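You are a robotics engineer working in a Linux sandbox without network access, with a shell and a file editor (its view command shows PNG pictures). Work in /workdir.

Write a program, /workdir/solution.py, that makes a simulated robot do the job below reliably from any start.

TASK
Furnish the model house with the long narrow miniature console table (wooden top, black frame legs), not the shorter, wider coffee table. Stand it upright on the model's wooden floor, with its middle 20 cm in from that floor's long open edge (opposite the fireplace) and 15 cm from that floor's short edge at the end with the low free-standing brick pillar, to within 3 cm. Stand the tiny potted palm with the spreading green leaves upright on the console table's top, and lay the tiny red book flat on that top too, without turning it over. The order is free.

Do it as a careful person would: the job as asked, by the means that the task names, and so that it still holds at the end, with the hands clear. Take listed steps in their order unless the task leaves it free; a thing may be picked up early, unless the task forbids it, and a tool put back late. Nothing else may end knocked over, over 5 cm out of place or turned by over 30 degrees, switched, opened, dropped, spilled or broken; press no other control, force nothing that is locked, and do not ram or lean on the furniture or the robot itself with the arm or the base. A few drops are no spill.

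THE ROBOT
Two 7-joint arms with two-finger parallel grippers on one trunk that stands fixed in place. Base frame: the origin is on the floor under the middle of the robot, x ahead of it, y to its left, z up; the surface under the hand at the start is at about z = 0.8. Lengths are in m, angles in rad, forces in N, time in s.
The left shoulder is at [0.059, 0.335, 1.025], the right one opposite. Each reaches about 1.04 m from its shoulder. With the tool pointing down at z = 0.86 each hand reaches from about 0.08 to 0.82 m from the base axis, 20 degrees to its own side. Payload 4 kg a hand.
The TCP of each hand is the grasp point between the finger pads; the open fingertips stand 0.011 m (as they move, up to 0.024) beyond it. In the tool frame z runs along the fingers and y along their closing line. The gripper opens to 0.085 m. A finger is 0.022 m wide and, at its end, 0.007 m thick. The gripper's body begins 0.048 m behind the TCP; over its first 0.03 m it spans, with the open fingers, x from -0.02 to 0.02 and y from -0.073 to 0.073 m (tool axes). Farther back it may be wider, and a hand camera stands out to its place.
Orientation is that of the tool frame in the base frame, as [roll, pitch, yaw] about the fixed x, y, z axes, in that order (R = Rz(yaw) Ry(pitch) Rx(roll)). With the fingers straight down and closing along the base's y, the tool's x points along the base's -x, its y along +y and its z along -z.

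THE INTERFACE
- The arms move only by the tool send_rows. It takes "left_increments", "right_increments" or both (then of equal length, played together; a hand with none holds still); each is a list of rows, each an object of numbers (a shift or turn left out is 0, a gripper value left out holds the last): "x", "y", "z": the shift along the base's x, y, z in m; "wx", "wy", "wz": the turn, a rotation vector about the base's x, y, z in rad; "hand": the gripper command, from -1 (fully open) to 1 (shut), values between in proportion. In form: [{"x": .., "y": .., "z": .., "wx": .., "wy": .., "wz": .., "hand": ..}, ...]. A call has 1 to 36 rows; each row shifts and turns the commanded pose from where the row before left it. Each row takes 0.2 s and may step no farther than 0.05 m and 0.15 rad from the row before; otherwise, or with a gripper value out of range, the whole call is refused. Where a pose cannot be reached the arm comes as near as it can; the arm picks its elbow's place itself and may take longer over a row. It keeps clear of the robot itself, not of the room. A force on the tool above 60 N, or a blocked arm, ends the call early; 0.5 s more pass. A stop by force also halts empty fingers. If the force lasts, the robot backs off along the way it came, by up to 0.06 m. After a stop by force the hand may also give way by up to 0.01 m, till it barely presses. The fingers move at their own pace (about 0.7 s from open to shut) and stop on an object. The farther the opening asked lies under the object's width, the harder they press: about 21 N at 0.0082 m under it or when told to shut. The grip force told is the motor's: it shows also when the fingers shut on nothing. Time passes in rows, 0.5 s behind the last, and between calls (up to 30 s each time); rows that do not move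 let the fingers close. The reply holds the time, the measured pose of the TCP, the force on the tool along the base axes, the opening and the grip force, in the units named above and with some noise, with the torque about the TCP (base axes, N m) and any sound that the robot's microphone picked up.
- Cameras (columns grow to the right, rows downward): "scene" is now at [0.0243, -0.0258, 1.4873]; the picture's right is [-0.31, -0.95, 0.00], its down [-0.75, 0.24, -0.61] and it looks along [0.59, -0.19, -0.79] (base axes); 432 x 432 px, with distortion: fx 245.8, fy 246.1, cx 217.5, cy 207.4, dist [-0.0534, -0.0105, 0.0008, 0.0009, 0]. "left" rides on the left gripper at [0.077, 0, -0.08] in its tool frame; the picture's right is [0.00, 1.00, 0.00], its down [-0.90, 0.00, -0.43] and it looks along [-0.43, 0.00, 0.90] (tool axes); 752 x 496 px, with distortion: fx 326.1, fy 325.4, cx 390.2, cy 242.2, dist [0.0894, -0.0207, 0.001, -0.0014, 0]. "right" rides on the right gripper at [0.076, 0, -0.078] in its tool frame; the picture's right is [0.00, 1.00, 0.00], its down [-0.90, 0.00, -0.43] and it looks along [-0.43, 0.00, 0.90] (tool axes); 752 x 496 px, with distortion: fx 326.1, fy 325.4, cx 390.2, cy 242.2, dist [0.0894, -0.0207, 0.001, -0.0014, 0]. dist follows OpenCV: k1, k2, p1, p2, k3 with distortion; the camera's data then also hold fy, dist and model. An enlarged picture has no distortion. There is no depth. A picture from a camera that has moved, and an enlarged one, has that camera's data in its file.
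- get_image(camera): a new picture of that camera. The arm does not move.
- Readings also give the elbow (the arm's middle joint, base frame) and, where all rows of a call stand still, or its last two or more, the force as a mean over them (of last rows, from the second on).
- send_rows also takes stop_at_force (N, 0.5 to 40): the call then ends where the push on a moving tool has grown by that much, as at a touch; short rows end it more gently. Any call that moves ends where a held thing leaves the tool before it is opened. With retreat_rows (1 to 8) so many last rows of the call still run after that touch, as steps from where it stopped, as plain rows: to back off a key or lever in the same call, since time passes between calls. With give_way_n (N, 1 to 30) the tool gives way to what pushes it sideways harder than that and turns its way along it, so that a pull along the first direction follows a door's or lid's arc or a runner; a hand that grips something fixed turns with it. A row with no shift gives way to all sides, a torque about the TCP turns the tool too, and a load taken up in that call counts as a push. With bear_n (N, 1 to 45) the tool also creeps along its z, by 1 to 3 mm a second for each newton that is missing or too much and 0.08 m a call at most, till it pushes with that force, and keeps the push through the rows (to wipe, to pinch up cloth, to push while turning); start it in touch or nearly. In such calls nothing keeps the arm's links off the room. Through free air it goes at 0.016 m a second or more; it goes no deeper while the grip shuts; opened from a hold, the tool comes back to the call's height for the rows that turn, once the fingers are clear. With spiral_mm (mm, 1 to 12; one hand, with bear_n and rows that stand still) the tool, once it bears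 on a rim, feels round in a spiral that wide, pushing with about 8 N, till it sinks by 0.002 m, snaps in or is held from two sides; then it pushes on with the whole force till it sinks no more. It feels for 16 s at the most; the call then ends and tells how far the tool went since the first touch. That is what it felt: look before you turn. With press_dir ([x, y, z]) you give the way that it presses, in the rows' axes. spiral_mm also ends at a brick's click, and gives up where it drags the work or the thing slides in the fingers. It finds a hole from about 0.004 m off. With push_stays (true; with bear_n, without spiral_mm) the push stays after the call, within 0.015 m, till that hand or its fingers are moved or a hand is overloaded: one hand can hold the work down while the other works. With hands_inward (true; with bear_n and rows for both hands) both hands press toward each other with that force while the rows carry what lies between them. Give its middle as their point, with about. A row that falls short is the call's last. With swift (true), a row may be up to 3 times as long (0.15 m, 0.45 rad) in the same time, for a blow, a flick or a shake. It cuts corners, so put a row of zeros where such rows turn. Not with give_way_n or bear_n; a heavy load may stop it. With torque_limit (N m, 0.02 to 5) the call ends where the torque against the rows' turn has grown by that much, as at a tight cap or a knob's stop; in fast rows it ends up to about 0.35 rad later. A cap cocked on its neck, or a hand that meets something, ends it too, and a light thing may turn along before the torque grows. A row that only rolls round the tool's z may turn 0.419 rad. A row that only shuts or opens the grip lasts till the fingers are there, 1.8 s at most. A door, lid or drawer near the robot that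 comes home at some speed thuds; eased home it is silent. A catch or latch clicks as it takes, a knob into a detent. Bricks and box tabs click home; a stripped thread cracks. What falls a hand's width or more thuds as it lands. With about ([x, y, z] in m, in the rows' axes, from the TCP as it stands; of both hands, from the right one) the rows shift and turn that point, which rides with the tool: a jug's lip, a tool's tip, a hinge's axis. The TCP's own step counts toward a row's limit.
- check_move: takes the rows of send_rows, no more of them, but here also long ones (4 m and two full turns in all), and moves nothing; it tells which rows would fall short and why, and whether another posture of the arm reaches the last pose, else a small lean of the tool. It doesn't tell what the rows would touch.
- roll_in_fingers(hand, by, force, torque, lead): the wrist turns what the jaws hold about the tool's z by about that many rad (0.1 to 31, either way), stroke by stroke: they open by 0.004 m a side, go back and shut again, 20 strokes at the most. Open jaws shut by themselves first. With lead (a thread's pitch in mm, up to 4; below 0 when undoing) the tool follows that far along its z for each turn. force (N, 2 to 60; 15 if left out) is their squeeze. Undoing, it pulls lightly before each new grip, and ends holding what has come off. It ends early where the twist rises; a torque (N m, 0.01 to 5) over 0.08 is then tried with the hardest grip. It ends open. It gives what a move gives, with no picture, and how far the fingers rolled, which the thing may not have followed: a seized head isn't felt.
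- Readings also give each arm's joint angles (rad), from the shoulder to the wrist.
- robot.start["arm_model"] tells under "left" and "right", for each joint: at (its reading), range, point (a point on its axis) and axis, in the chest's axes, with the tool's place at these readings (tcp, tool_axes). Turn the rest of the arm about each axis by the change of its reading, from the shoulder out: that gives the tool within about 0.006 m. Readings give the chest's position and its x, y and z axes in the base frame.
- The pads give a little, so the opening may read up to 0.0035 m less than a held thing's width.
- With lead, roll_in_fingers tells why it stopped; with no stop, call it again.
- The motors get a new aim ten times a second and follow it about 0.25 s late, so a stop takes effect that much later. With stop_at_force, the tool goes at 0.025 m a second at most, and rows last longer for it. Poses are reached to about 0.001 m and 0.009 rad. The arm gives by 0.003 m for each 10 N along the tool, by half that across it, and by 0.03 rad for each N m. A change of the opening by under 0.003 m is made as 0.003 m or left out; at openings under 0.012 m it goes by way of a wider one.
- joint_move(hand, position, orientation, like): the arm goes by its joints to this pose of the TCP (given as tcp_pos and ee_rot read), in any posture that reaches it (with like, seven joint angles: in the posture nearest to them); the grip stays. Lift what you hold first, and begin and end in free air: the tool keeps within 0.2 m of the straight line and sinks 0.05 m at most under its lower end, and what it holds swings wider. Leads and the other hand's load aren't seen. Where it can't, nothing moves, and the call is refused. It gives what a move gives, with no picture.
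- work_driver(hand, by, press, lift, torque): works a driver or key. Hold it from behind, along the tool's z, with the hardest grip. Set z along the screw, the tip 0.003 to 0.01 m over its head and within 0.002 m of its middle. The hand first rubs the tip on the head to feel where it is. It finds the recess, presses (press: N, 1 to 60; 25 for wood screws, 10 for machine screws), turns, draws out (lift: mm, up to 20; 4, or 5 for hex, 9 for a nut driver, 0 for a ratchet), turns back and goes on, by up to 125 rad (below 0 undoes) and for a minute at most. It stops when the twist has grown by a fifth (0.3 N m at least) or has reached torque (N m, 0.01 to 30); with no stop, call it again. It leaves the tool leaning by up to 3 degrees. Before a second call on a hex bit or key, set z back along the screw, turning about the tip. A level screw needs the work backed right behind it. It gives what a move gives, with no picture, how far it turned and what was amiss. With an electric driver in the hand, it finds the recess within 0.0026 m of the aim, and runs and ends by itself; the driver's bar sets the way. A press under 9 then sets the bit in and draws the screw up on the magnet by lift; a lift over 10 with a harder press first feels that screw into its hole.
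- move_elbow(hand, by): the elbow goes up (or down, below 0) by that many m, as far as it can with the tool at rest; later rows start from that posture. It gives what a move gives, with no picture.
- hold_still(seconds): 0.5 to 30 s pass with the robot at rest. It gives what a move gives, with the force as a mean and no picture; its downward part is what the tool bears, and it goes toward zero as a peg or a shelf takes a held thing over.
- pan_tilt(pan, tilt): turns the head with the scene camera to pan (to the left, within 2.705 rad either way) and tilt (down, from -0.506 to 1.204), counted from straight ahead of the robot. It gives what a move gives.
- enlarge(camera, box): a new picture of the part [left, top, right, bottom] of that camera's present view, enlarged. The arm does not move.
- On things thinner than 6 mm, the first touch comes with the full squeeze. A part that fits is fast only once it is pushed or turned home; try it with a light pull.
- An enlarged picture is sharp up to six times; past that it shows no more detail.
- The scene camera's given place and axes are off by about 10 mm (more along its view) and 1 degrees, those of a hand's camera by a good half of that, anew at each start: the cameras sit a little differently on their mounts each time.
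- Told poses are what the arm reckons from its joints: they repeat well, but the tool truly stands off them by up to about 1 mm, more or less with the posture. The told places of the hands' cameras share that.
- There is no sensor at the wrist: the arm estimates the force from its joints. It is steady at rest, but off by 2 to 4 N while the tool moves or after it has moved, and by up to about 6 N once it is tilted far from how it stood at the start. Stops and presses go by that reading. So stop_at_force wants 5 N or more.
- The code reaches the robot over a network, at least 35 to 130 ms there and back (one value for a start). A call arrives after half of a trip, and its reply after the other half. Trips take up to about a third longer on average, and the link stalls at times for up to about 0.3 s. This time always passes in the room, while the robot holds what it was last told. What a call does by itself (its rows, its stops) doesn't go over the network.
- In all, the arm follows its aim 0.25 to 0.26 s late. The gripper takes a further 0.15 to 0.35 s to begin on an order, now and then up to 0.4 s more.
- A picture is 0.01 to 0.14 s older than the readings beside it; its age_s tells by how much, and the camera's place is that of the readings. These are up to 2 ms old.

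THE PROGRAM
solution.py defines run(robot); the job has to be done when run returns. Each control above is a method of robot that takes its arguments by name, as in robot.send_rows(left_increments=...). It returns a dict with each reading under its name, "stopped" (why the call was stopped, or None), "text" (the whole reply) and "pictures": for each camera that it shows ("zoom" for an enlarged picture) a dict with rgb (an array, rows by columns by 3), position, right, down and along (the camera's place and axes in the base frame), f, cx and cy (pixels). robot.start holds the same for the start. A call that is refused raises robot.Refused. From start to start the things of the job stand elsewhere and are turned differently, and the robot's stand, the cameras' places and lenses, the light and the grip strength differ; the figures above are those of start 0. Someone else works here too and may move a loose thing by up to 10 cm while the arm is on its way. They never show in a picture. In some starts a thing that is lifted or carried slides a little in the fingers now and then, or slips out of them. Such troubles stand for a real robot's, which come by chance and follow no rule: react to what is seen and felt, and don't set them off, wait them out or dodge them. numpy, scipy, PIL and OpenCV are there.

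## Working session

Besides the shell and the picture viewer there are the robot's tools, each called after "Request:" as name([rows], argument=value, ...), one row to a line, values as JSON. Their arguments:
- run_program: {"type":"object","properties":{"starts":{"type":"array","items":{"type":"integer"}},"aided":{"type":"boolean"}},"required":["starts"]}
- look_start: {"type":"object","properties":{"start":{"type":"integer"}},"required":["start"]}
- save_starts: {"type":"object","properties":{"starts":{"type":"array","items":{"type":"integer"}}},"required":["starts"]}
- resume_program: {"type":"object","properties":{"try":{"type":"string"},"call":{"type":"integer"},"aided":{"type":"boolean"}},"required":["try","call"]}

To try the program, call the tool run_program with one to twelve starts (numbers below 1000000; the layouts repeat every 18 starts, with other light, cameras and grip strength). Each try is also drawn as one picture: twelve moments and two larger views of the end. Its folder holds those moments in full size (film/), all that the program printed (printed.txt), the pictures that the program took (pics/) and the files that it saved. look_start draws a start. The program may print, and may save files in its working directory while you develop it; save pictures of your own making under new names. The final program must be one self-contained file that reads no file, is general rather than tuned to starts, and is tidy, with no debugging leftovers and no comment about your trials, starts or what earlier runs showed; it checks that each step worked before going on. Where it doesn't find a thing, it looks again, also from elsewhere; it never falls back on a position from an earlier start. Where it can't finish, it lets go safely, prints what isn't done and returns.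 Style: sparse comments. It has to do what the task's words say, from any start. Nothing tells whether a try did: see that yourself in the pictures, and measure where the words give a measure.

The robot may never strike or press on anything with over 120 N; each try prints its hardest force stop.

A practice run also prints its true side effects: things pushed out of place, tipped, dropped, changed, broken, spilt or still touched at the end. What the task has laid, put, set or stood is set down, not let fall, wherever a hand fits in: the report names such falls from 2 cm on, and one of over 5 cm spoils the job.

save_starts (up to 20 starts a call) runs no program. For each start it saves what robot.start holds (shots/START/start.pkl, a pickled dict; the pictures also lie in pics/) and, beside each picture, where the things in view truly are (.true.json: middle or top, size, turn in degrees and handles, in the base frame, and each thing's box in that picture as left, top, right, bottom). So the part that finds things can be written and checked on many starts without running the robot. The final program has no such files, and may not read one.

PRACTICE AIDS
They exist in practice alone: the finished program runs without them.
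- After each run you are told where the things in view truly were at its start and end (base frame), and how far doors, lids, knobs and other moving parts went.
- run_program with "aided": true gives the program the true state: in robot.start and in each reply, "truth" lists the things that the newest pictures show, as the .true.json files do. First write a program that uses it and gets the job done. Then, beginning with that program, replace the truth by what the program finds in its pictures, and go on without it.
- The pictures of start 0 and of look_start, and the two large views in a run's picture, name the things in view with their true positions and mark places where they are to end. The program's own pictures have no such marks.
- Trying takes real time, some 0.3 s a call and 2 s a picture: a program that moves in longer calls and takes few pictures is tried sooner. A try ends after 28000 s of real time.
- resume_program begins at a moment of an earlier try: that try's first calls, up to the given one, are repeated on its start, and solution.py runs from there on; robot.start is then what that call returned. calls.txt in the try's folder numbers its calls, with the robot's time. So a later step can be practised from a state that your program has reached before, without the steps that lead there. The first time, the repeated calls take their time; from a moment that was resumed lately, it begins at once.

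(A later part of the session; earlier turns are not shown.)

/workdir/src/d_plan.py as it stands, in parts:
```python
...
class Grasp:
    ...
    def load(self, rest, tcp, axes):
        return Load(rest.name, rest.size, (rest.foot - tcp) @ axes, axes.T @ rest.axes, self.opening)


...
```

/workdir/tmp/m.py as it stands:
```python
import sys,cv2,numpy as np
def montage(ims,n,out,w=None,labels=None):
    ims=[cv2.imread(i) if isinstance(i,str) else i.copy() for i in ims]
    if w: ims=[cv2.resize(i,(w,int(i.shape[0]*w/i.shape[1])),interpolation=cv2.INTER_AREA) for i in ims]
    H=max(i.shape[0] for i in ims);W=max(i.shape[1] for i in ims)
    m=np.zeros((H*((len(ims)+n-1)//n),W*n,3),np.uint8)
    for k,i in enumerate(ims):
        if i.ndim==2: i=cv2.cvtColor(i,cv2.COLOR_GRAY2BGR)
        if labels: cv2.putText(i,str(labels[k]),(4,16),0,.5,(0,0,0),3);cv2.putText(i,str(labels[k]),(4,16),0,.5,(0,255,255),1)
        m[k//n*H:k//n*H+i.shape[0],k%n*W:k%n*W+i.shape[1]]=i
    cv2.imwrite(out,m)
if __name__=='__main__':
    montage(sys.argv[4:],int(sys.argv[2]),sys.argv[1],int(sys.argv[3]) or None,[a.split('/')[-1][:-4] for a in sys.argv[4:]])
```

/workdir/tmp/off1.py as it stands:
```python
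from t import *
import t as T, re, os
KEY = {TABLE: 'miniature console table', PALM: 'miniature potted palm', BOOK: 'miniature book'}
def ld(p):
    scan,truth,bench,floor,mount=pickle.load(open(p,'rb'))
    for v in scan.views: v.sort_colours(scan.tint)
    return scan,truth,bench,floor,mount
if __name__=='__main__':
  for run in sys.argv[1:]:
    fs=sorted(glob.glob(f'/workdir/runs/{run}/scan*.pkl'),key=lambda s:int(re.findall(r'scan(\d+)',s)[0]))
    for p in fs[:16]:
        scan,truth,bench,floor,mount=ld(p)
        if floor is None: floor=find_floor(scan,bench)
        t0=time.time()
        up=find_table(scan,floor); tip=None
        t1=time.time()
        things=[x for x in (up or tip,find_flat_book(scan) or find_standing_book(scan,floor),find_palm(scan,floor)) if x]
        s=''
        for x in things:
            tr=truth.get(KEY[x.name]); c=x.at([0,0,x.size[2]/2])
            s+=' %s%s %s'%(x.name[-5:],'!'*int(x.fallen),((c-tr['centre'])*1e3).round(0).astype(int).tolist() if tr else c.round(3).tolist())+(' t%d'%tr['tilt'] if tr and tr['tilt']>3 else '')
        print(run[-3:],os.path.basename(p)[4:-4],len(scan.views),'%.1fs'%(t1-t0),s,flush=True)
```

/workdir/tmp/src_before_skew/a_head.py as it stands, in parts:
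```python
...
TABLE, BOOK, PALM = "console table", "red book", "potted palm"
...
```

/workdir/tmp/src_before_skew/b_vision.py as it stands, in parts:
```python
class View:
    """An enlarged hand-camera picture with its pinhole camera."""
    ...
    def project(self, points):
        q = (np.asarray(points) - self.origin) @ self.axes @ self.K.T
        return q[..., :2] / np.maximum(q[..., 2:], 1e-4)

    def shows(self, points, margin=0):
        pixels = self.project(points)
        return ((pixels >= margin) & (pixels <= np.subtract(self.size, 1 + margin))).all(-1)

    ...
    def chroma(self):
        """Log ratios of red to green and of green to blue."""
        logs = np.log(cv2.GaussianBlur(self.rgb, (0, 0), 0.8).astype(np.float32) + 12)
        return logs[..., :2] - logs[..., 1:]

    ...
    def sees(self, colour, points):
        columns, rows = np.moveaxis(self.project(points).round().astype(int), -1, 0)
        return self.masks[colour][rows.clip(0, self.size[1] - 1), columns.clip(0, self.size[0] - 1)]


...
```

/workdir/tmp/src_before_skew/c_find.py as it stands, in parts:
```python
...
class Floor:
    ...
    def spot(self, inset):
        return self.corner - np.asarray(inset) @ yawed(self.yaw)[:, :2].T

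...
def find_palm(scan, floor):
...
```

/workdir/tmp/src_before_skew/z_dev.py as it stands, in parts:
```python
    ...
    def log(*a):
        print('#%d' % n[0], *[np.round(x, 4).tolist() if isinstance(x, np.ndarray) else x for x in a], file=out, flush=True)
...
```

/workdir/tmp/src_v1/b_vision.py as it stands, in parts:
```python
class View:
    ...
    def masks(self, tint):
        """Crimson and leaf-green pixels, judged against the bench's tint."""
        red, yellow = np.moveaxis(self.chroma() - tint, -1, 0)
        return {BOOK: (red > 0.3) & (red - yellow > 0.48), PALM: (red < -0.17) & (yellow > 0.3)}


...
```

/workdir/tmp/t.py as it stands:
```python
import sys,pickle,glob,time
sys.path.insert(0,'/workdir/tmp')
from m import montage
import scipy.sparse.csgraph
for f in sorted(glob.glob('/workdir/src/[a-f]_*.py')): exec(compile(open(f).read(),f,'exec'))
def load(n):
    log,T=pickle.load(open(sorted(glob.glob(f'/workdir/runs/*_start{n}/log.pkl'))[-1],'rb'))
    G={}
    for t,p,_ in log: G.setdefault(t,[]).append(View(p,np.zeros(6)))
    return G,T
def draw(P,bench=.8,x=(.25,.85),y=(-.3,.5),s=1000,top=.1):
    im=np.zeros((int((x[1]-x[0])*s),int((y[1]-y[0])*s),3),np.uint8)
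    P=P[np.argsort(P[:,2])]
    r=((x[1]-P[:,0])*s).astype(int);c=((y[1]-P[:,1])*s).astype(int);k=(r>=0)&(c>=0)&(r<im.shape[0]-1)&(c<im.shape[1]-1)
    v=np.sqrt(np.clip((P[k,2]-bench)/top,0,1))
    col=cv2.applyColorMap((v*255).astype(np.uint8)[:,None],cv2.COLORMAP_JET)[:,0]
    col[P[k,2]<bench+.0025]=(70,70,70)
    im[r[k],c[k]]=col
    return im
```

View /workdir/tmp/a.png

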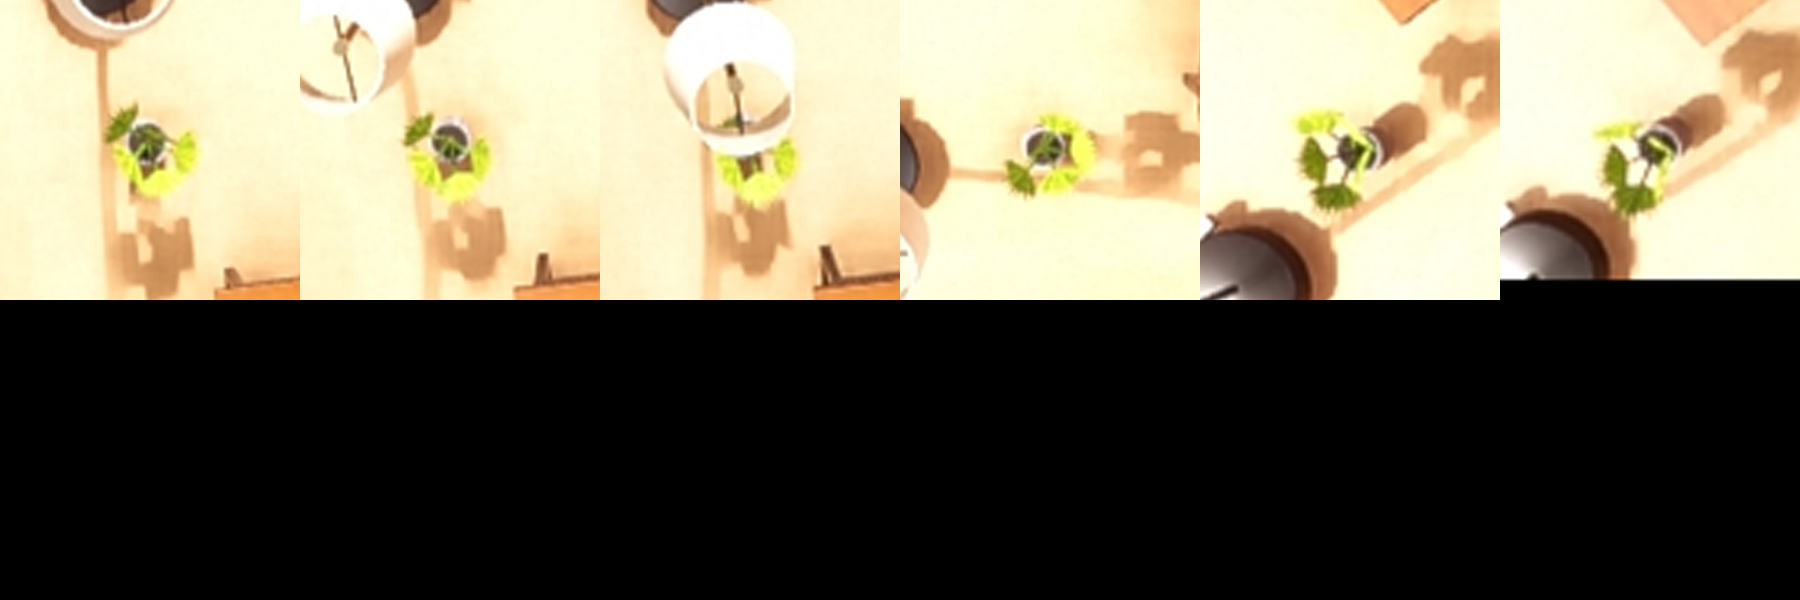

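```bash
cd /workdir/tmp; ls ../runs | wc -l; ls ../runs | sed 's/_.*//' | uniq -c | tr '\n' ' '; ls ../shots | wc -l; ls ../shots | tr '\n' ' '; cat re_.py | head -40; df -h /workdir | tail -1
```

```text
127
      1 002       1 003       1 004       1 005      12 006       4 007       9 008       1 009       6 010       2 011       2 012       1 013       1 014       1 015       6 016       1 017       8 018       1 019       1 020       1 021       1 022       1 023       1 024       1 025      10 026      10 027       1 028      10 029       1 030      10 031       1 032      12 033       1 034       1 035       5 036 18
0 1 10 11 12 13 14 15 16 17 2 3 4 5 6 7 8 9 from off1 import *
import json
def load_run(run):
    d=f'/workdir/runs/{run}'
    calls=[(int(l.split()[0]),float(l.split()[1])) for l in open(d+'/calls.txt') if 'enlarge' in l]
    fs=sorted(glob.glob(d+'/pics/*_zoom.png'),key=lambda s:int(os.path.basename(s).split('_')[0]))
    def view(k,mount):
        j=json.load(open(fs[k][:-3]+'json')); j['rgb']=cv2.imread(fs[k])[...,::-1]; return View(j,mount)
    cache=f'/workdir/tmp/job_{run}.pkl'
    job=Job.__new__(Job); job.mapped=np.empty((0,3)); job.last_seen={}; job.table=job.load=job.floor=None; job.arm=Arm.__new__(Arm)
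    if os.path.exists(cache): job.__dict__.update(pickle.load(open(cache,'rb')))
    else:
        job.views_from=lambda *a:[view(k,np.zeros(6)) for k in range(19)]; job.survey(); del job.views_from; pickle.dump(job.__dict__,open(cache,'wb'))
    Z=[json.load(open(f[:-3]+'json'))['position'][2] for f in fs]
    return job,calls,lambda k:view(k,job.arm.mount),Z
if __name__=='__main__':
    job,calls,view,Z=load_run(sys.argv[1]); n=len(calls)
    scan=Scan([view(k) for k in range(n-4,n)],job.bench,job.tint)
    print([(round(s,2),t.foot.round(3)) for s,t in upright_tables(scan,job.floor)])
    for k,t in job.take_in(scan).items(): print(k,t.foot.round(4),t.axes[2].round(3),t.fallen)
    low=[k for k in range(n) if Z[k]<1.1]
    montage([view(k).rgb[...,::-1].copy() for k in low[:23]+[n-1]],6,'a.png',240,['%d %ds'%calls[k] for k in low[:23]+[n-1]])
/dev/vda        252G   18G   64G  22% /
```

```bash
cd /workdir/tmp; cat > q2.py <<'E'
from off1 import *
scan,truth,bench,floor,mount=ld(f'/workdir/runs/036_start18/scan041.pkl')
from m import montage
ims=[cv2.resize(v.rgb[...,::-1],None,fx=.5,fy=.5,interpolation=cv2.INTER_AREA) for v in scan.views]
print(ims[0].shape)
h=min(i.shape[0] for i in ims)
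ims=[i[:h] for i in ims]
cv2.imwrite('a.png',np.vstack([np.hstack(ims[k:k+4]) for k in (0,5,10)]))
E
python q2.py
```

```text
(248, 376, 3)
```

View /workdir/tmp/a.png

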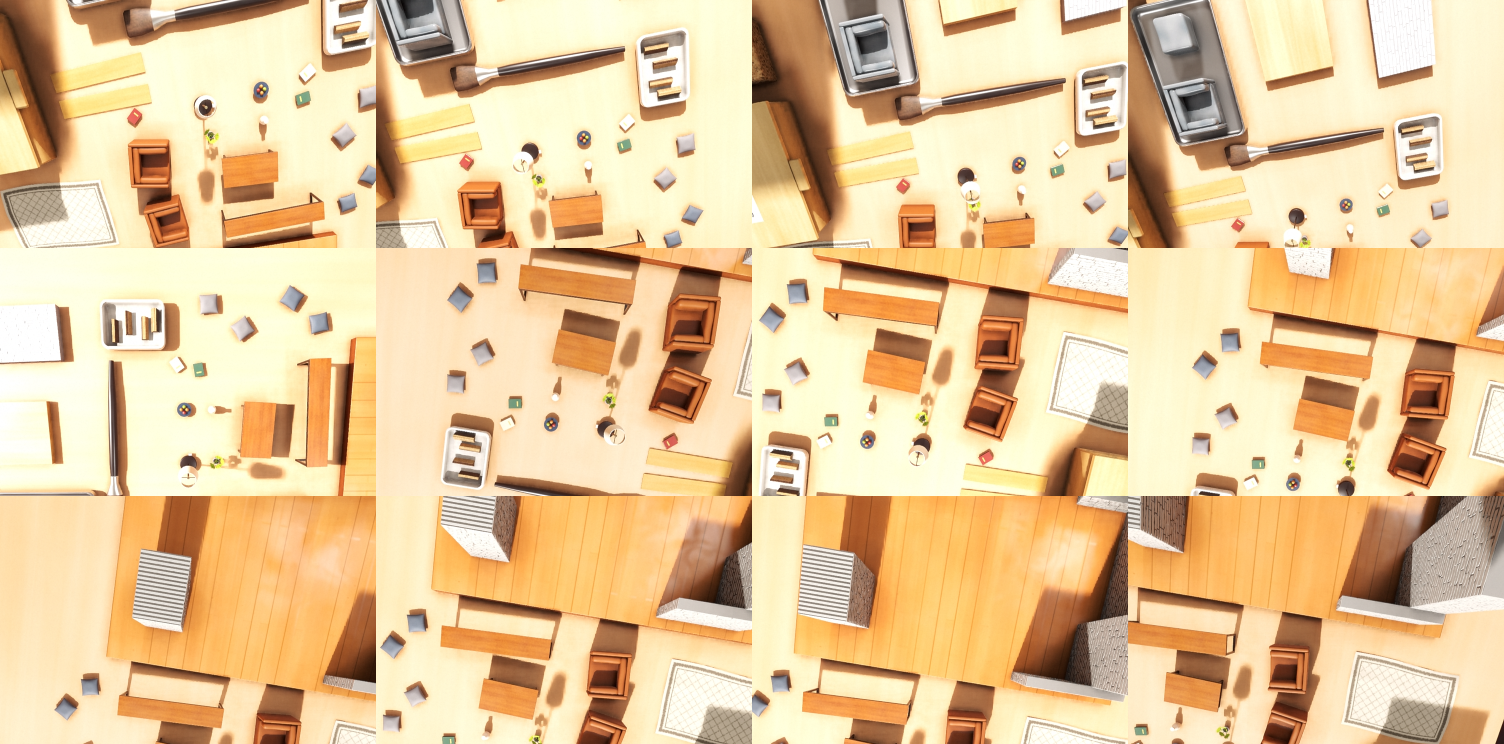

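```bash
cd /workdir/tmp; cat > q3.py <<'E'
from off1 import *
import json
seen=set(); rows=[]
for d in sorted(glob.glob('/workdir/runs/*_start*'))[::-1]:
    s=int(re.findall(r'start(\d+)',d)[0])
    fs=sorted(glob.glob(d+'/pics/*_zoom.png'),key=lambda s:int(os.path.basename(s).split('_')[0]))
    if s in seen or len(fs)<19 or 'from' in d: continue
    seen.add(s); vs=[]
    for f in fs[:19]:
        j=json.load(open(f[:-3]+'json')); j['rgb']=cv2.imread(f)[...,::-1]; vs.append(View(j,np.zeros(6)))
    ch=np.vstack([v.chroma()[::8,::8].reshape(-1,2) for v in vs[:6]]); rgb=np.vstack([v.rgb[::8,::8].reshape(-1,3) for v in vs[:6]])
    tint=np.median(ch,0)
    ch=np.vstack([v.chroma()[::8,::8].reshape(-1,2) for v in vs[:9]]); rgb=np.vstack([v.rgb[::8,::8].reshape(-1,3) for v in vs[:9]])
    ok=rgb.max(1)<250; br=ok&(rgb[:,1]>np.median(rgb[ok,1]))
    rows.append((tint[0],s,tint.round(2).tolist(),np.median(rgb,0).astype(int).tolist(),round(1-ok.mean(),2),np.median(ch[ok],0).round(2).tolist(),np.median(ch[br],0).round(2).tolist()))
for r in sorted(rows): print(r[1],*[('%.2f %.2f'%tuple(x) if isinstance(x,list) and len(x)==2 else x) for x in r[2:]],sep=' | ')
E
python q3.py
```

```text
18 | 0.05 0.17 | [254, 235, 193] | 0.68 | 0.34 0.38 | 0.20 0.33
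147 | 0.08 0.14 | [193, 178, 151] | 0.0 | 0.08 0.15 | 0.07 0.13
141 | 0.10 0.19 | [215, 194, 159] | 0.01 | 0.10 0.19 | 0.09 0.18
146 | 0.10 0.18 | [202, 179, 146] | 0.0 | 0.10 0.20 | 0.10 0.17
149 | 0.10 0.17 | [211, 188, 154] | 0.0 | 0.10 0.19 | 0.10 0.16
144 | 0.12 0.19 | [238, 209, 169] | 0.33 | 0.13 0.23 | 0.12 0.20
145 | 0.12 0.12 | [228, 201, 175] | 0.07 | 0.12 0.13 | 0.11 0.11
135 | 0.12 0.24 | [211, 185, 141] | 0.0 | 0.12 0.25 | 0.11 0.23
0 | 0.13 0.23 | [215, 186, 145] | 0.05 | 0.13 0.24 | 0.13 0.22
164 | 0.13 0.21 | [201, 174, 138] | 0.0 | 0.13 0.22 | 0.13 0.19
156 | 0.13 0.19 | [227, 193, 158] | 0.01 | 0.14 0.20 | 0.13 0.18
153 | 0.13 0.19 | [216, 186, 149] | 0.0 | 0.14 0.20 | 0.13 0.18
120 | 0.14 0.19 | [220, 190, 155] | 0.0 | 0.14 0.19 | 0.13 0.18
159 | 0.14 0.15 | [223, 193, 163] | 0.0 | 0.14 0.16 | 0.13 0.15
162 | 0.14 0.24 | [209, 180, 138] | 0.04 | 0.14 0.25 | 0.14 0.23
133 | 0.15 0.21 | [205, 173, 133] | 0.0 | 0.16 0.23 | 0.15 0.19
163 | 0.15 0.24 | [214, 181, 137] | 0.04 | 0.16 0.26 | 0.15 0.23
160 | 0.16 0.26 | [214, 180, 136] | 0.01 | 0.16 0.27 | 0.15 0.26
158 | 0.16 0.23 | [209, 176, 136] | 0.0 | 0.16 0.23 | 0.16 0.21
11 | 0.16 0.26 | [208, 174, 131] | 0.0 | 0.16 0.27 | 0.16 0.25
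136 | 0.16 0.19 | [213, 179, 143] | 0.01 | 0.17 0.20 | 0.16 0.17
134 | 0.16 0.22 | [240, 201, 158] | 0.25 | 0.17 0.25 | 0.16 0.21
142 | 0.17 0.28 | [214, 180, 132] | 0.0 | 0.17 0.28 | 0.16 0.27
152 | 0.17 0.25 | [226, 189, 144] | 0.07 | 0.17 0.26 | 0.16 0.24
155 | 0.17 0.28 | [170, 141, 104] | 0.0 | 0.17 0.28 | 0.16 0.27
161 | 0.17 0.22 | [207, 173, 138] | 0.0 | 0.17 0.22 | 0.17 0.21
139 | 0.17 0.24 | [225, 186, 142] | 0.07 | 0.18 0.26 | 0.17 0.23
150 | 0.17 0.18 | [217, 180, 148] | 0.0 | 0.18 0.19 | 0.17 0.17
154 | 0.17 0.26 | [202, 167, 125] | 0.0 | 0.18 0.27 | 0.17 0.25
151 | 0.18 0.28 | [212, 175, 128] | 0.0 | 0.18 0.29 | 0.17 0.26
157 | 0.18 0.28 | [228, 188, 137] | 0.08 | 0.19 0.30 | 0.17 0.26
140 | 0.18 0.23 | [213, 176, 135] | 0.01 | 0.18 0.24 | 0.18 0.22
138 | 0.19 0.26 | [212, 172, 129] | 0.0 | 0.19 0.27 | 0.18 0.25
137 | 0.19 0.34 | [206, 168, 116] | 0.0 | 0.19 0.34 | 0.19 0.33
148 | 0.20 0.33 | [179, 144, 100] | 0.0 | 0.20 0.33 | 0.20 0.32
143 | 0.22 0.33 | [212, 168, 118] | 0.0 | 0.22 0.33 | 0.21 0.32
```

Request:
save_starts(starts=[18,1000,1001,1002,1003,1004,1005,1006,1007,1008,1009,1010,1011,1012,1013,1014,1015,1016,1017,1018])

```text
shots/18: start.pkl, pics/000_scene.true.json, pics/000_right.true.json, pics/000_left.true.json
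shots/1000: start.pkl, pics/000_scene.true.json, pics/000_right.true.json, pics/000_left.true.json
shots/1001: start.pkl, pics/000_scene.true.json, pics/000_right.true.json, pics/000_left.true.json
shots/1002: start.pkl, pics/000_scene.true.json, pics/000_right.true.json, pics/000_left.true.json
shots/1003: start.pkl, pics/000_scene.true.json, pics/000_right.true.json, pics/000_left.true.json
shots/1004: start.pkl, pics/000_scene.true.json, pics/000_right.true.json, pics/000_left.true.json
shots/1005: start.pkl, pics/000_scene.true.json, pics/000_right.true.json, pics/000_left.true.json
shots/1006: start.pkl, pics/000_scene.true.json, pics/000_right.true.json, pics/000_left.true.json
shots/1007: start.pkl, pics/000_scene.true.json, pics/000_right.true.json, pics/000_left.true.json
shots/1008: start.pkl, pics/000_scene.true.json, pics/000_right.true.json, pics/000_left.true.json
shots/1009: start.pkl, pics/000_scene.true.json, pics/000_right.true.json, pics/000_left.true.json
shots/1010: start.pkl, pics/000_scene.true.json, pics/000_right.true.json, pics/000_left.true.json
shots/1011: start.pkl, pics/000_scene.true.json, pics/000_right.true.json, pics/000_left.true.json
shots/1012: start.pkl, pics/000_scene.true.json, pics/000_right.true.json, pics/000_left.true.json
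shots/1013: start.pkl, pics/000_scene.true.json, pics/000_right.true.json, pics/000_left.true.json
shots/1014: start.pkl, pics/000_scene.true.json, pics/000_right.true.json, pics/000_left.true.json
shots/1015: start.pkl, pics/000_scene.true.json, pics/000_right.true.json, pics/000_left.true.json
shots/1016: start.pkl, pics/000_scene.true.json, pics/000_right.true.json, pics/000_left.true.json
shots/1017: start.pkl, pics/000_scene.true.json, pics/000_right.true.json, pics/000_left.true.json
shots/1018: start.pkl, pics/000_scene.true.json, pics/000_right.true.json, pics/000_left.true.json
```

Request:
save_starts(starts=[1019,1020,1021,1022,1023,1024,1025,1026,1027,1028,1029,1030,1031,1032,1033,1034,1035,1036,1037,1038])

```text
shots/1019: start.pkl, pics/000_scene.true.json, pics/000_right.true.json, pics/000_left.true.json
shots/1020: start.pkl, pics/000_scene.true.json, pics/000_right.true.json, pics/000_left.true.json
shots/1021: start.pkl, pics/000_scene.true.json, pics/000_right.true.json, pics/000_left.true.json
shots/1022: start.pkl, pics/000_scene.true.json, pics/000_right.true.json, pics/000_left.true.json
shots/1023: start.pkl, pics/000_scene.true.json, pics/000_right.true.json, pics/000_left.true.json
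shots/1024: start.pkl, pics/000_scene.true.json, pics/000_right.true.json, pics/000_left.true.json
shots/1025: start.pkl, pics/000_scene.true.json, pics/000_right.true.json, pics/000_left.true.json
shots/1026: start.pkl, pics/000_scene.true.json, pics/000_right.true.json, pics/000_left.true.json
shots/1027: start.pkl, pics/000_scene.true.json, pics/000_right.true.json, pics/000_left.true.json
shots/1028: start.pkl, pics/000_scene.true.json, pics/000_right.true.json, pics/000_left.true.json
shots/1029: start.pkl, pics/000_scene.true.json, pics/000_right.true.json, pics/000_left.true.json
shots/1030: start.pkl, pics/000_scene.true.json, pics/000_right.true.json, pics/000_left.true.json
shots/1031: start.pkl, pics/000_scene.true.json, pics/000_right.true.json, pics/000_left.true.json
shots/1032: start.pkl, pics/000_scene.true.json, pics/000_right.true.json, pics/000_left.true.json
shots/1033: start.pkl, pics/000_scene.true.json, pics/000_right.true.json, pics/000_left.true.json
shots/1034: start.pkl, pics/000_scene.true.json, pics/000_right.true.json, pics/000_left.true.json
shots/1035: start.pkl, pics/000_scene.true.json, pics/000_right.true.json, pics/000_left.true.json
shots/1036: start.pkl, pics/000_scene.true.json, pics/000_right.true.json, pics/000_left.true.json
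shots/1037: start.pkl, pics/000_scene.true.json, pics/000_right.true.json, pics/000_left.true.json
shots/1038: start.pkl, pics/000_scene.true.json, pics/000_right.true.json, pics/000_left.true.json
```

Request:
save_starts(starts=[1039,1040,1041,1042,1043,1044,1045,1046,1047,1048,1049,1050,1051,1052,1053,1054,1055,1056,1057,1058])

```text
shots/1039: start.pkl, pics/000_scene.true.json, pics/000_right.true.json, pics/000_left.true.json
shots/1040: start.pkl, pics/000_scene.true.json, pics/000_right.true.json, pics/000_left.true.json
shots/1041: start.pkl, pics/000_scene.true.json, pics/000_right.true.json, pics/000_left.true.json
shots/1042: start.pkl, pics/000_scene.true.json, pics/000_right.true.json, pics/000_left.true.json
shots/1043: start.pkl, pics/000_scene.true.json, pics/000_right.true.json, pics/000_left.true.json
shots/1044: start.pkl, pics/000_scene.true.json, pics/000_right.true.json, pics/000_left.true.json
shots/1045: start.pkl, pics/000_scene.true.json, pics/000_right.true.json, pics/000_left.true.json
shots/1046: start.pkl, pics/000_scene.true.json, pics/000_right.true.json, pics/000_left.true.json
shots/1047: start.pkl, pics/000_scene.true.json, pics/000_right.true.json, pics/000_left.true.json
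shots/1048: start.pkl, pics/000_scene.true.json, pics/000_right.true.json, pics/000_left.true.json
shots/1049: start.pkl, pics/000_scene.true.json, pics/000_right.true.json, pics/000_left.true.json
shots/1050: start.pkl, pics/000_scene.true.json, pics/000_right.true.json, pics/000_left.true.json
shots/1051: start.pkl, pics/000_scene.true.json, pics/000_right.true.json, pics/000_left.true.json
shots/1052: start.pkl, pics/000_scene.true.json, pics/000_right.true.json, pics/000_left.true.json
shots/1053: start.pkl, pics/000_scene.true.json, pics/000_right.true.json, pics/000_left.true.json
shots/1054: start.pkl, pics/000_scene.true.json, pics/000_right.true.json, pics/000_left.true.json
shots/1055: start.pkl, pics/000_scene.true.json, pics/000_right.true.json, pics/000_left.true.json
shots/1056: start.pkl, pics/000_scene.true.json, pics/000_right.true.json, pics/000_left.true.json
shots/1057: start.pkl, pics/000_scene.true.json, pics/000_right.true.json, pics/000_left.true.json
shots/1058: start.pkl, pics/000_scene.true.json, pics/000_right.true.json, pics/000_left.true.json
```

Request:
save_starts(starts=[1059,1060,1061,1062,1063,1064,1065,1066,1067,1068,1069,1070,1071,1072,1073,1074,1075,1076,1077,1078])

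```text
shots/1059: start.pkl, pics/000_scene.true.json, pics/000_right.true.json, pics/000_left.true.json
shots/1060: start.pkl, pics/000_scene.true.json, pics/000_right.true.json, pics/000_left.true.json
shots/1061: start.pkl, pics/000_scene.true.json, pics/000_right.true.json, pics/000_left.true.json
shots/1062: start.pkl, pics/000_scene.true.json, pics/000_right.true.json, pics/000_left.true.json
shots/1063: start.pkl, pics/000_scene.true.json, pics/000_right.true.json, pics/000_left.true.json
shots/1064: start.pkl, pics/000_scene.true.json, pics/000_right.true.json, pics/000_left.true.json
shots/1065: start.pkl, pics/000_scene.true.json, pics/000_right.true.json, pics/000_left.true.json
shots/1066: start.pkl, pics/000_scene.true.json, pics/000_right.true.json, pics/000_left.true.json
shots/1067: start.pkl, pics/000_scene.true.json, pics/000_right.true.json, pics/000_left.true.json
shots/1068: start.pkl, pics/000_scene.true.json, pics/000_right.true.json, pics/000_left.true.json
shots/1069: start.pkl, pics/000_scene.true.json, pics/000_right.true.json, pics/000_left.true.json
shots/1070: start.pkl, pics/000_scene.true.json, pics/000_right.true.json, pics/000_left.true.json
shots/1071: start.pkl, pics/000_scene.true.json, pics/000_right.true.json, pics/000_left.true.json
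shots/1072: start.pkl, pics/000_scene.true.json, pics/000_right.true.json, pics/000_left.true.json
shots/1073: start.pkl, pics/000_scene.true.json, pics/000_right.true.json, pics/000_left.true.json
shots/1074: start.pkl, pics/000_scene.true.json, pics/000_right.true.json, pics/000_left.true.json
shots/1075: start.pkl, pics/000_scene.true.json, pics/000_right.true.json, pics/000_left.true.json
shots/1076: start.pkl, pics/000_scene.true.json, pics/000_right.true.json, pics/000_left.true.json
shots/1077: start.pkl, pics/000_scene.true.json, pics/000_right.true.json, pics/000_left.true.json
shots/1078: start.pkl, pics/000_scene.true.json, pics/000_right.true.json, pics/000_left.true.json
```

```bash
cd /workdir/tmp; cat > q4.py <<'E'
from t import *
from m import montage
R=[]
for s in [18]+list(range(1000,1079)):
    im=cv2.imread(f'/workdir/shots/{s}/pics/000_left.png'); rgb=im[:300,:,::-1].reshape(-1,3).astype(float)
    l=np.log(rgb+12); ch=l[:,:2]-l[:,1:]; br=rgb[:,1]>np.median(rgb[:,1])
    g=cv2.cvtColor(im,cv2.COLOR_BGR2GRAY).astype(np.float32)[:300]
    R.append((s,*np.median(ch[br],0),np.median(rgb[br,0]),(rgb.max(1)>249).mean(),np.median(abs(g-cv2.GaussianBlur(g,(0,0),1.5)))))
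R=np.array(R); pick=[]
for k,n in enumerate(['red','yellow','light','clip','noise'],1):
    o=np.argsort(R[:,k]); print(n,[(int(R[i,0]),round(R[i,k],2)) for i in list(o[:3])+list(o[-4:])], 'start18',R[0,k].round(2)); pick+=[o[0],o[-1],o[-2]]
pick=list(dict.fromkeys([0]+pick))[:12]
montage([cv2.imread(f'/workdir/shots/{int(R[i,0])}/pics/000_left.png') for i in pick],4,'a.png',380,[str(int(R[i,0])) for i in pick])
E
python q4.py
```

```text
red [(18, np.float64(0.0)), (1012, np.float64(0.04)), (1072, np.float64(0.04)), (1025, np.float64(0.17)), (1042, np.float64(0.18)), (1005, np.float64(0.18)), (1007, np.float64(0.2))] start18 0.0
yellow [(18, np.float64(0.05)), (1076, np.float64(0.1)), (1072, np.float64(0.1)), (1067, np.float64(0.26)), (1007, np.float64(0.27)), (1005, np.float64(0.28)), (1029, np.float64(0.29))] start18 0.05
light [(1013, np.float64(184.0)), (1045, np.float64(184.0)), (1063, np.float64(184.0)), (18, np.float64(255.0)), (1028, np.float64(255.0)), (1070, np.float64(255.0)), (1065, np.float64(255.0))] start18 255.0
clip [(1002, np.float64(0.0)), (1004, np.float64(0.0)), (1011, np.float64(0.0)), (1070, np.float64(0.46)), (18, np.float64(0.51)), (1065, np.float64(0.55)), (1028, np.float64(0.55))] start18 0.51
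noise [(1071, np.float64(0.83)), (1023, np.float64(0.84)), (1034, np.float64(0.86)), (1003, np.float64(2.05)), (1027, np.float64(2.08)), (1076, np.float64(2.16)), (1073, np.float64(2.23))] start18 0.89
```

View /workdir/tmp/a.png

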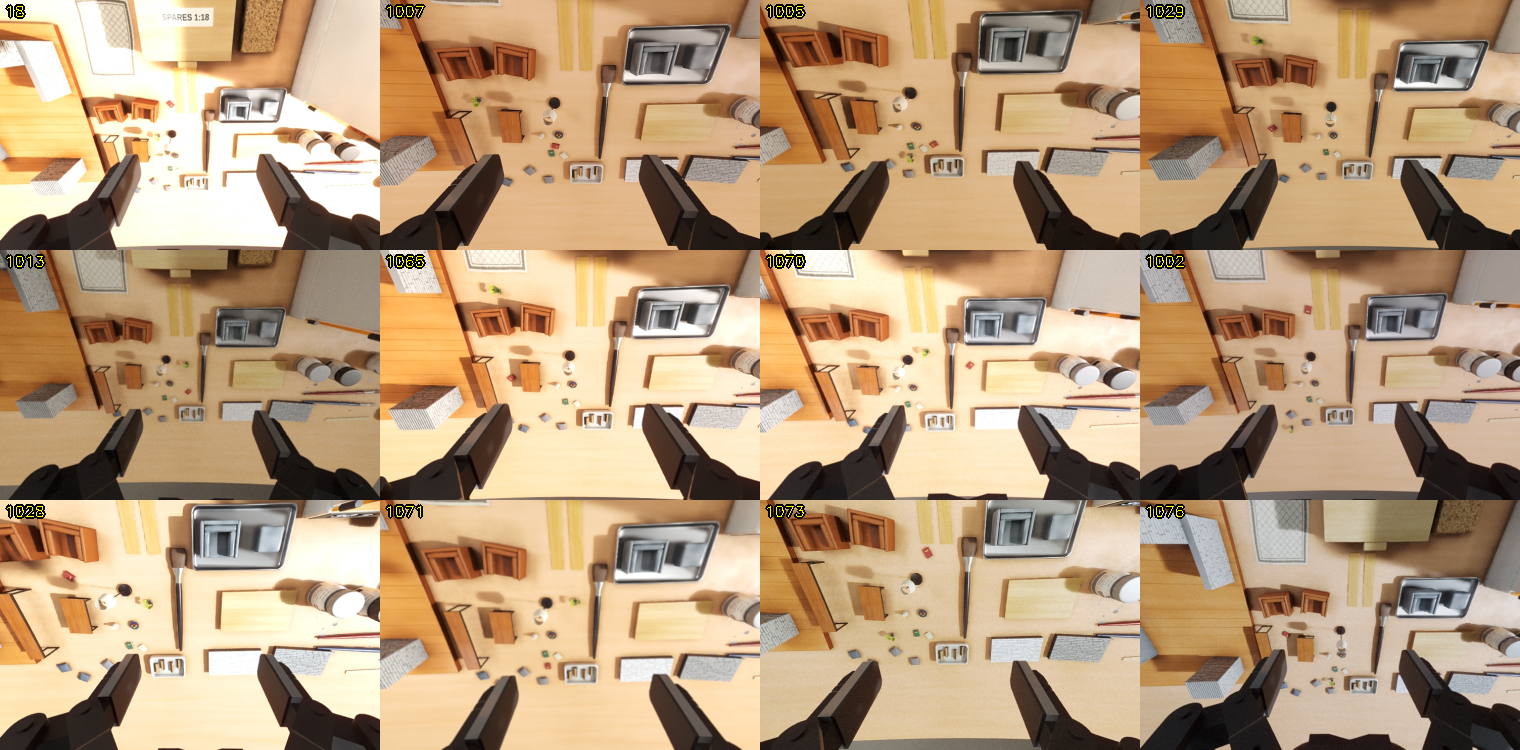

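```bash
cd /workdir/tmp; sed -n 110,200p ../src/c_find.py; cat t.py sub.py
```

```text
    def spot(self, inset):
        return self.corner - np.asarray(inset) @ yawed(self.yaw)[:, :2].T

    def ground_at(self, points, margin=0.0):
        return self.corner[2] - FLOOR_THICKNESS * (self.inset(points) < -margin).any(-1)

    def walls(self):
        return np.vstack([self.spot(np.mgrid[a:b:0.006, c:d:0.006].reshape(2, -1).T) + height * UP
                          for a, b, c, d, height in WALLS])


def find_floor(scan, bench):
    top = bench + FLOOR_THICKNESS
    grid = Grid(scan.points, 0.002, 0.05)
    cells = np.insert(grid.cells(), 2, top, -1)
    warmth = np.array([cv2.remap(view.chroma()[..., 1] - scan.tint[1], np.float32(view.project(cells)), None,
                                 cv2.INTER_NEAREST, borderValue=-9) for view in scan.views])
    second = np.sort(warmth, 0)[-2]
    wood = np.where(second > -5, np.clip((second - 0.22) / 0.1, -1, 1), 0)
    rise = scan.points[:, 2] - top
    images = wood, grid.marks(scan.points[abs(rise) < 0.003]), grid.marks(scan.points[abs(rise - 0.09) < 0.03])

    def corner(yaw):
        inset = -grid.kernel_cells(0.2, yaw)
        edge = np.where((inset < [0.19, 0.15]).all(-1), inset.min(-1), 1)
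        band, line = np.sign(edge) * (abs(edge) < 0.015), abs(edge) < 0.0015
        pillar = (abs(inset - [0.065, 0.075]) < [0.04, 0.045]).all(-1)
        return band / abs(band).sum(), line / line.sum(), 2 * pillar / pillar.sum()

    yaw = grid.best_match(images, corner, np.radians(np.arange(-45, 46, 1.5)))[2]
    score, place, yaw = grid.best_match(images, corner, yaw + np.radians(np.arange(-1.5, 1.6, 0.25)))
    return Floor(np.r_[place, top], yaw) if score > 1.7 else None


# The top differs from the floor by its hue, which shadow and glare hardly change.
HUE_FIRST = np.array([[0.7, 1.4, 4.9], [0.7, 0, -9.8], [0.7, -1.4, 4.9]])


def fit_top(views, points, table):
    """Moves the table to where its top holds the points and stands out by its colour; tells how well it does."""
    grid = Grid([table.foot], 0.0005, 0.11)
    cells = np.insert(grid.cells(), 2, table.foot[2] + table.size[2], -1)
    middle, unlike, count = outline_distance(table.local(cells), table.size) < -0.003, 0, 1e-6
    for view in views:
        logs, shown = view.logs_at(cells), view.shows(cells, 3)
        difference = np.linalg.norm((logs - np.median(logs[middle], 0)) @ HUE_FIRST, axis=-1)
        unlike, count = unlike + shown * np.minimum(difference, 1), count + shown

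    def outline(yaw):
        local = grid.kernel_cells(0.068, yaw)
        distance = outline_distance(local, table.size)
        band = np.sign(distance) * (abs(distance) < 0.003) * (1 + 2 * (abs(local[..., 0]) > table.size[0] / 2 - 0.003))
        return np.where(band > 0, band / band[band > 0].sum(), band / -band[band < 0].sum()), distance < 0.002

    marks = grid.marks(points[(abs(table.local(points)[:, :2]) < [0.1, 0.014]).all(1)])
    images = unlike / count, 0.4 * marks / marks.sum()
    score, place, yaw = grid.best_match(images, outline, table.yaw + np.radians(np.arange(-3, 3.1, 0.5)))
    return score, replace(table, foot=np.r_[place, table.foot[2]], axes=yawed(yaw))


def clutter(table, points):
    """Points round the table's top, for each point on its rim."""
    local = table.local(points)
    outside = outline_distance(local[abs(local[:, 2] - 0.035) < 0.005], table.size)
    return np.sum(abs(outside - 0.008) < 0.004) / (1 + np.sum(abs(outside) < 0.003))


def upright_tables(scan, floor):
    """Long narrow wooden tops at the table's height over the bench or the floor, each with its score."""
    size = SIZE[TABLE]

    def outline(yaw):
        distance = outline_distance(grid.kernel_cells(0.075, yaw), size)
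        rim, around = abs(distance + 0.0005) < 0.001, abs(distance - 0.007) < 0.002
        return [rim / rim.sum() - 0.7 * around / around.sum()]

    for ground in floor.corner[2] - np.array([FLOOR_THICKNESS, 0]):
        level = rest = scan.points[abs(scan.points[:, 2] - ground - size[2]) < 0.003]
        for _ in range(3):
            if len(rest) < 100:
                break
            grid = Grid(rest, 0.002, 0.03)
            score, place, yaw = grid.best_match([grid.marks(rest)], outline, np.radians(np.arange(0, 180, 2)))
            guess = Thing(TABLE, np.r_[place, ground], yawed(yaw), size)
            rest = rest[~guess.contains(rest, 0.006)]
            if score > 0.3 and scan.share(WOOD, guess.top(0.7)).mean() > 0.5:
                guess.foot[2] = np.median(level[guess.contains(level, 0.004), 2]) - size[2]
                clarity, table = fit_top(scan.showing(guess.at(size[2] * UP))[:6], level, guess)
                if clarity - min(clutter(table, level), 0.1) > 0.54:
                    yield score + clarity, table
import sys,pickle,glob,time
sys.path.insert(0,'/workdir/tmp')
from m import montage
import scipy.sparse.csgraph
for f in sorted(glob.glob('/workdir/src/[a-f]_*.py')): exec(compile(open(f).read(),f,'exec'))
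def load(n):
    log,T=pickle.load(open(sorted(glob.glob(f'/workdir/runs/*_start{n}/log.pkl'))[-1],'rb'))
    G={}
    for t,p,_ in log: G.setdefault(t,[]).append(View(p,np.zeros(6)))
    return G,T
def draw(P,bench=.8,x=(.25,.85),y=(-.3,.5),s=1000,top=.1):
    im=np.zeros((int((x[1]-x[0])*s),int((y[1]-y[0])*s),3),np.uint8)
    P=P[np.argsort(P[:,2])]
    r=((x[1]-P[:,0])*s).astype(int);c=((y[1]-P[:,1])*s).astype(int);k=(r>=0)&(c>=0)&(r<im.shape[0]-1)&(c<im.shape[1]-1)
    v=np.sqrt(np.clip((P[k,2]-bench)/top,0,1))
    col=cv2.applyColorMap((v*255).astype(np.uint8)[:,None],cv2.COLORMAP_JET)[:,0]
    col[P[k,2]<bench+.0025]=(70,70,70)
    im[r[k],c[k]]=col
    return im
def sub(p,a,b):
    p='/workdir/src/'+{'a':'a_head','b':'b_vision','c':'c_find','d':'d_plan','e':'e_arm','f':'f_job','z':'z_dev'}[p]+'.py'
    s=open(p).read(); assert s.count(a)==1,(p,a,s.count(a)); open(p,'w').write(s.replace(a,b))
```

```bash
cd /workdir/tmp; cat > q5.py <<'E'
from off1 import *
tint=np.array([.2,.33])
for f in ('041','057','078','110','174'):
    scan,truth,bench,floor,mount=ld(f'/workdir/runs/036_start18/scan{f}.pkl')
    c=np.array(truth[KEY[TABLE]]['centre'])+[0,0,.018]; b=np.array(truth[KEY[BOOK]]['centre'])+[0.002,0.002,.002]; p=np.array(truth[KEY[PALM]]['centre'])
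    for v in scan.views[::2]:
        ch=cv2.blur(v.chroma(),(3,3))-tint; s=f
        for n,q in (('top',c),('book',b),('bench',p+[-.03,-.02,-.01]),('floor',floor.spot([.13,.04]))):
            if v.shows(q,5): u,w=v.project(q).round().astype(int); s+=' | %s %s %.2f %.2f'%(n,v.rgb[w,u],*ch[w,u])
        print(s)
E
python q5.py
```

```text
041 | top [244 150  63] 0.26 0.43 | book [255 230 154] 0.01 0.05 | bench [254 246 202] -0.17 -0.15
041 | book [255 239 157] 0.00 0.06 | bench [254 243 200] -0.16 -0.15
041 | book [255 202 133] 0.10 0.04
041 | top [226 141  64] 0.25 0.38 | book [255 208 136] 0.07 0.05 | bench [255 229 187] -0.09 -0.14
041 | top [239 145  63] 0.27 0.41 | bench [254 246 203] -0.17 -0.15 | floor [255 193 101] 0.06 0.27
041 | top [231 144  71] 0.25 0.32 | floor [255 184  93] 0.11 0.29
041 | top [241 147  69] 0.26 0.33 | floor [255 195  98] 0.05 0.30
041 | book [255 212 151] 0.03 -0.04 | bench [255 254 214] -0.20 -0.16 | floor [255 201 102] 0.03 0.29
041 | book [255 235 159] 0.00 0.03 | bench [255 253 208] -0.20 -0.14
041 | book [245 176 114] 0.12 0.04 | bench [255 237 195] -0.13 -0.14
057 | top [241 146  63] 0.27 0.42 | floor [255 193  98] 0.06 0.29
057 | top [244 148  66] 0.26 0.38 | floor [255 226 170] -0.08 -0.07
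078 | top [223 130  55] 0.30 0.41 | floor [254 189  95] 0.08 0.30
078 | top [241 145  69] 0.28 0.33 | floor [254 199  99] 0.03 0.31
110 | top [216 128  56] 0.30 0.41 | book [187  84  60] 0.40 -0.03 | floor [250 177  88] 0.12 0.30
110 | top [224 135  64] 0.27 0.33 | book [195 102  62] 0.29 0.04 | floor [255 186  93] 0.10 0.30
174 | top [244 146  67] 0.29 0.37 | book [212 113  69] 0.30 0.03 | bench [255 255 220] -0.20 -0.19 | floor [254 203 102] 0.02 0.30
174 | top [245 166 106] 0.17 0.09 | book [255 231 141] 0.04 0.12 | bench [254 249 206] -0.18 -0.15 | floor [255 199 103] 0.04 0.28
```

```bash
cd /workdir/tmp; cat > q6.py <<'E'
from off1 import *
seen=set(); out=[]
rules={'old':lambda r,y:(r<-.17)&(y>.3),'a':lambda r,y:(r<-.1)&(r-.2*y<-.23)&(y>.3),'b':lambda r,y:(r<-.13)&(r-.2*y<-.23)&(y>.3)}
for d in sorted(glob.glob('/workdir/runs/*_start*'))[::-1]:
    s=int(re.findall(r'start(\d+)',d)[0]); fs=sorted(glob.glob(d+'/scan04[01].pkl'))
    if s in seen or not fs: continue
    seen.add(s); scan,truth,bench,floor,mount=ld(fs[0])
    if len(scan.views)<19: continue
    th=find_palm(scan,floor); p=np.array(truth[KEY[PALM]]['centre']) if KEY[PALM] in truth else th and th.foot
    if p is None: print(s,'none'); continue
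    tint=np.array([.16,.21]) if s==18 else scan.tint
    P=scan.points; near=np.linalg.norm((P-p)[:,:2],axis=1)<.018; row=[s]
    chs=[v.chroma() for v in scan.views]; sh=[v.shows(P,5) for v in scan.views]
    for dr in (-.05,0,.05):
      for n,f in rules.items():
        hit=0
        for v,ch,k in zip(scan.views,chs,sh):
            v.masks[PALM]=cv2.dilate(np.uint8(f(ch[...,0]-tint[0]-dr,ch[...,1]-tint[1])),np.ones((4,4)))>0; hit=hit+(v.sees(PALM,P)&k)
        share=hit/np.maximum(np.sum(sh,0),1); row+=[share[near].sum(),share[~near].sum()]
    out.append(row)
    if len(out)>=45: break
out=np.array(out); print(len(out),out[0].astype(int))
for i,dr in enumerate((-.05,0,.05)):
    for j,n in enumerate(rules):
        c=1+2*(3*i+j); print(dr,n,'palm',np.percentile(out[:,c],[0,10,50]).astype(int),'other',np.percentile(out[:,c+1],[50,90,100]).astype(int))
E
time python q6.py
```

```text
22 [ 18  63   0 579   5 417   1 521  35 781  55 746  53 816  62 874  70 870
  68]
-0.05 old palm [  9 102 270] other [ 4 56 72]
-0.05 a palm [134 324 504] other [49 82 93]
-0.05 b palm [ 82 271 423] other [46 82 93]
0 old palm [109 316 487] other [ 63  96 110]
0 a palm [206 364 572] other [ 70 102 116]
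0 b palm [186 356 567] other [ 70 102 116]
0.05 old palm [207 366 588] other [ 74 108 120]
0.05 a palm [241 386 613] other [ 76 110 123]
0.05 b palm [240 383 612] other [ 76 110 123]
real	0m59.045s
user	1m6.540s
sys	0m2.241s
```

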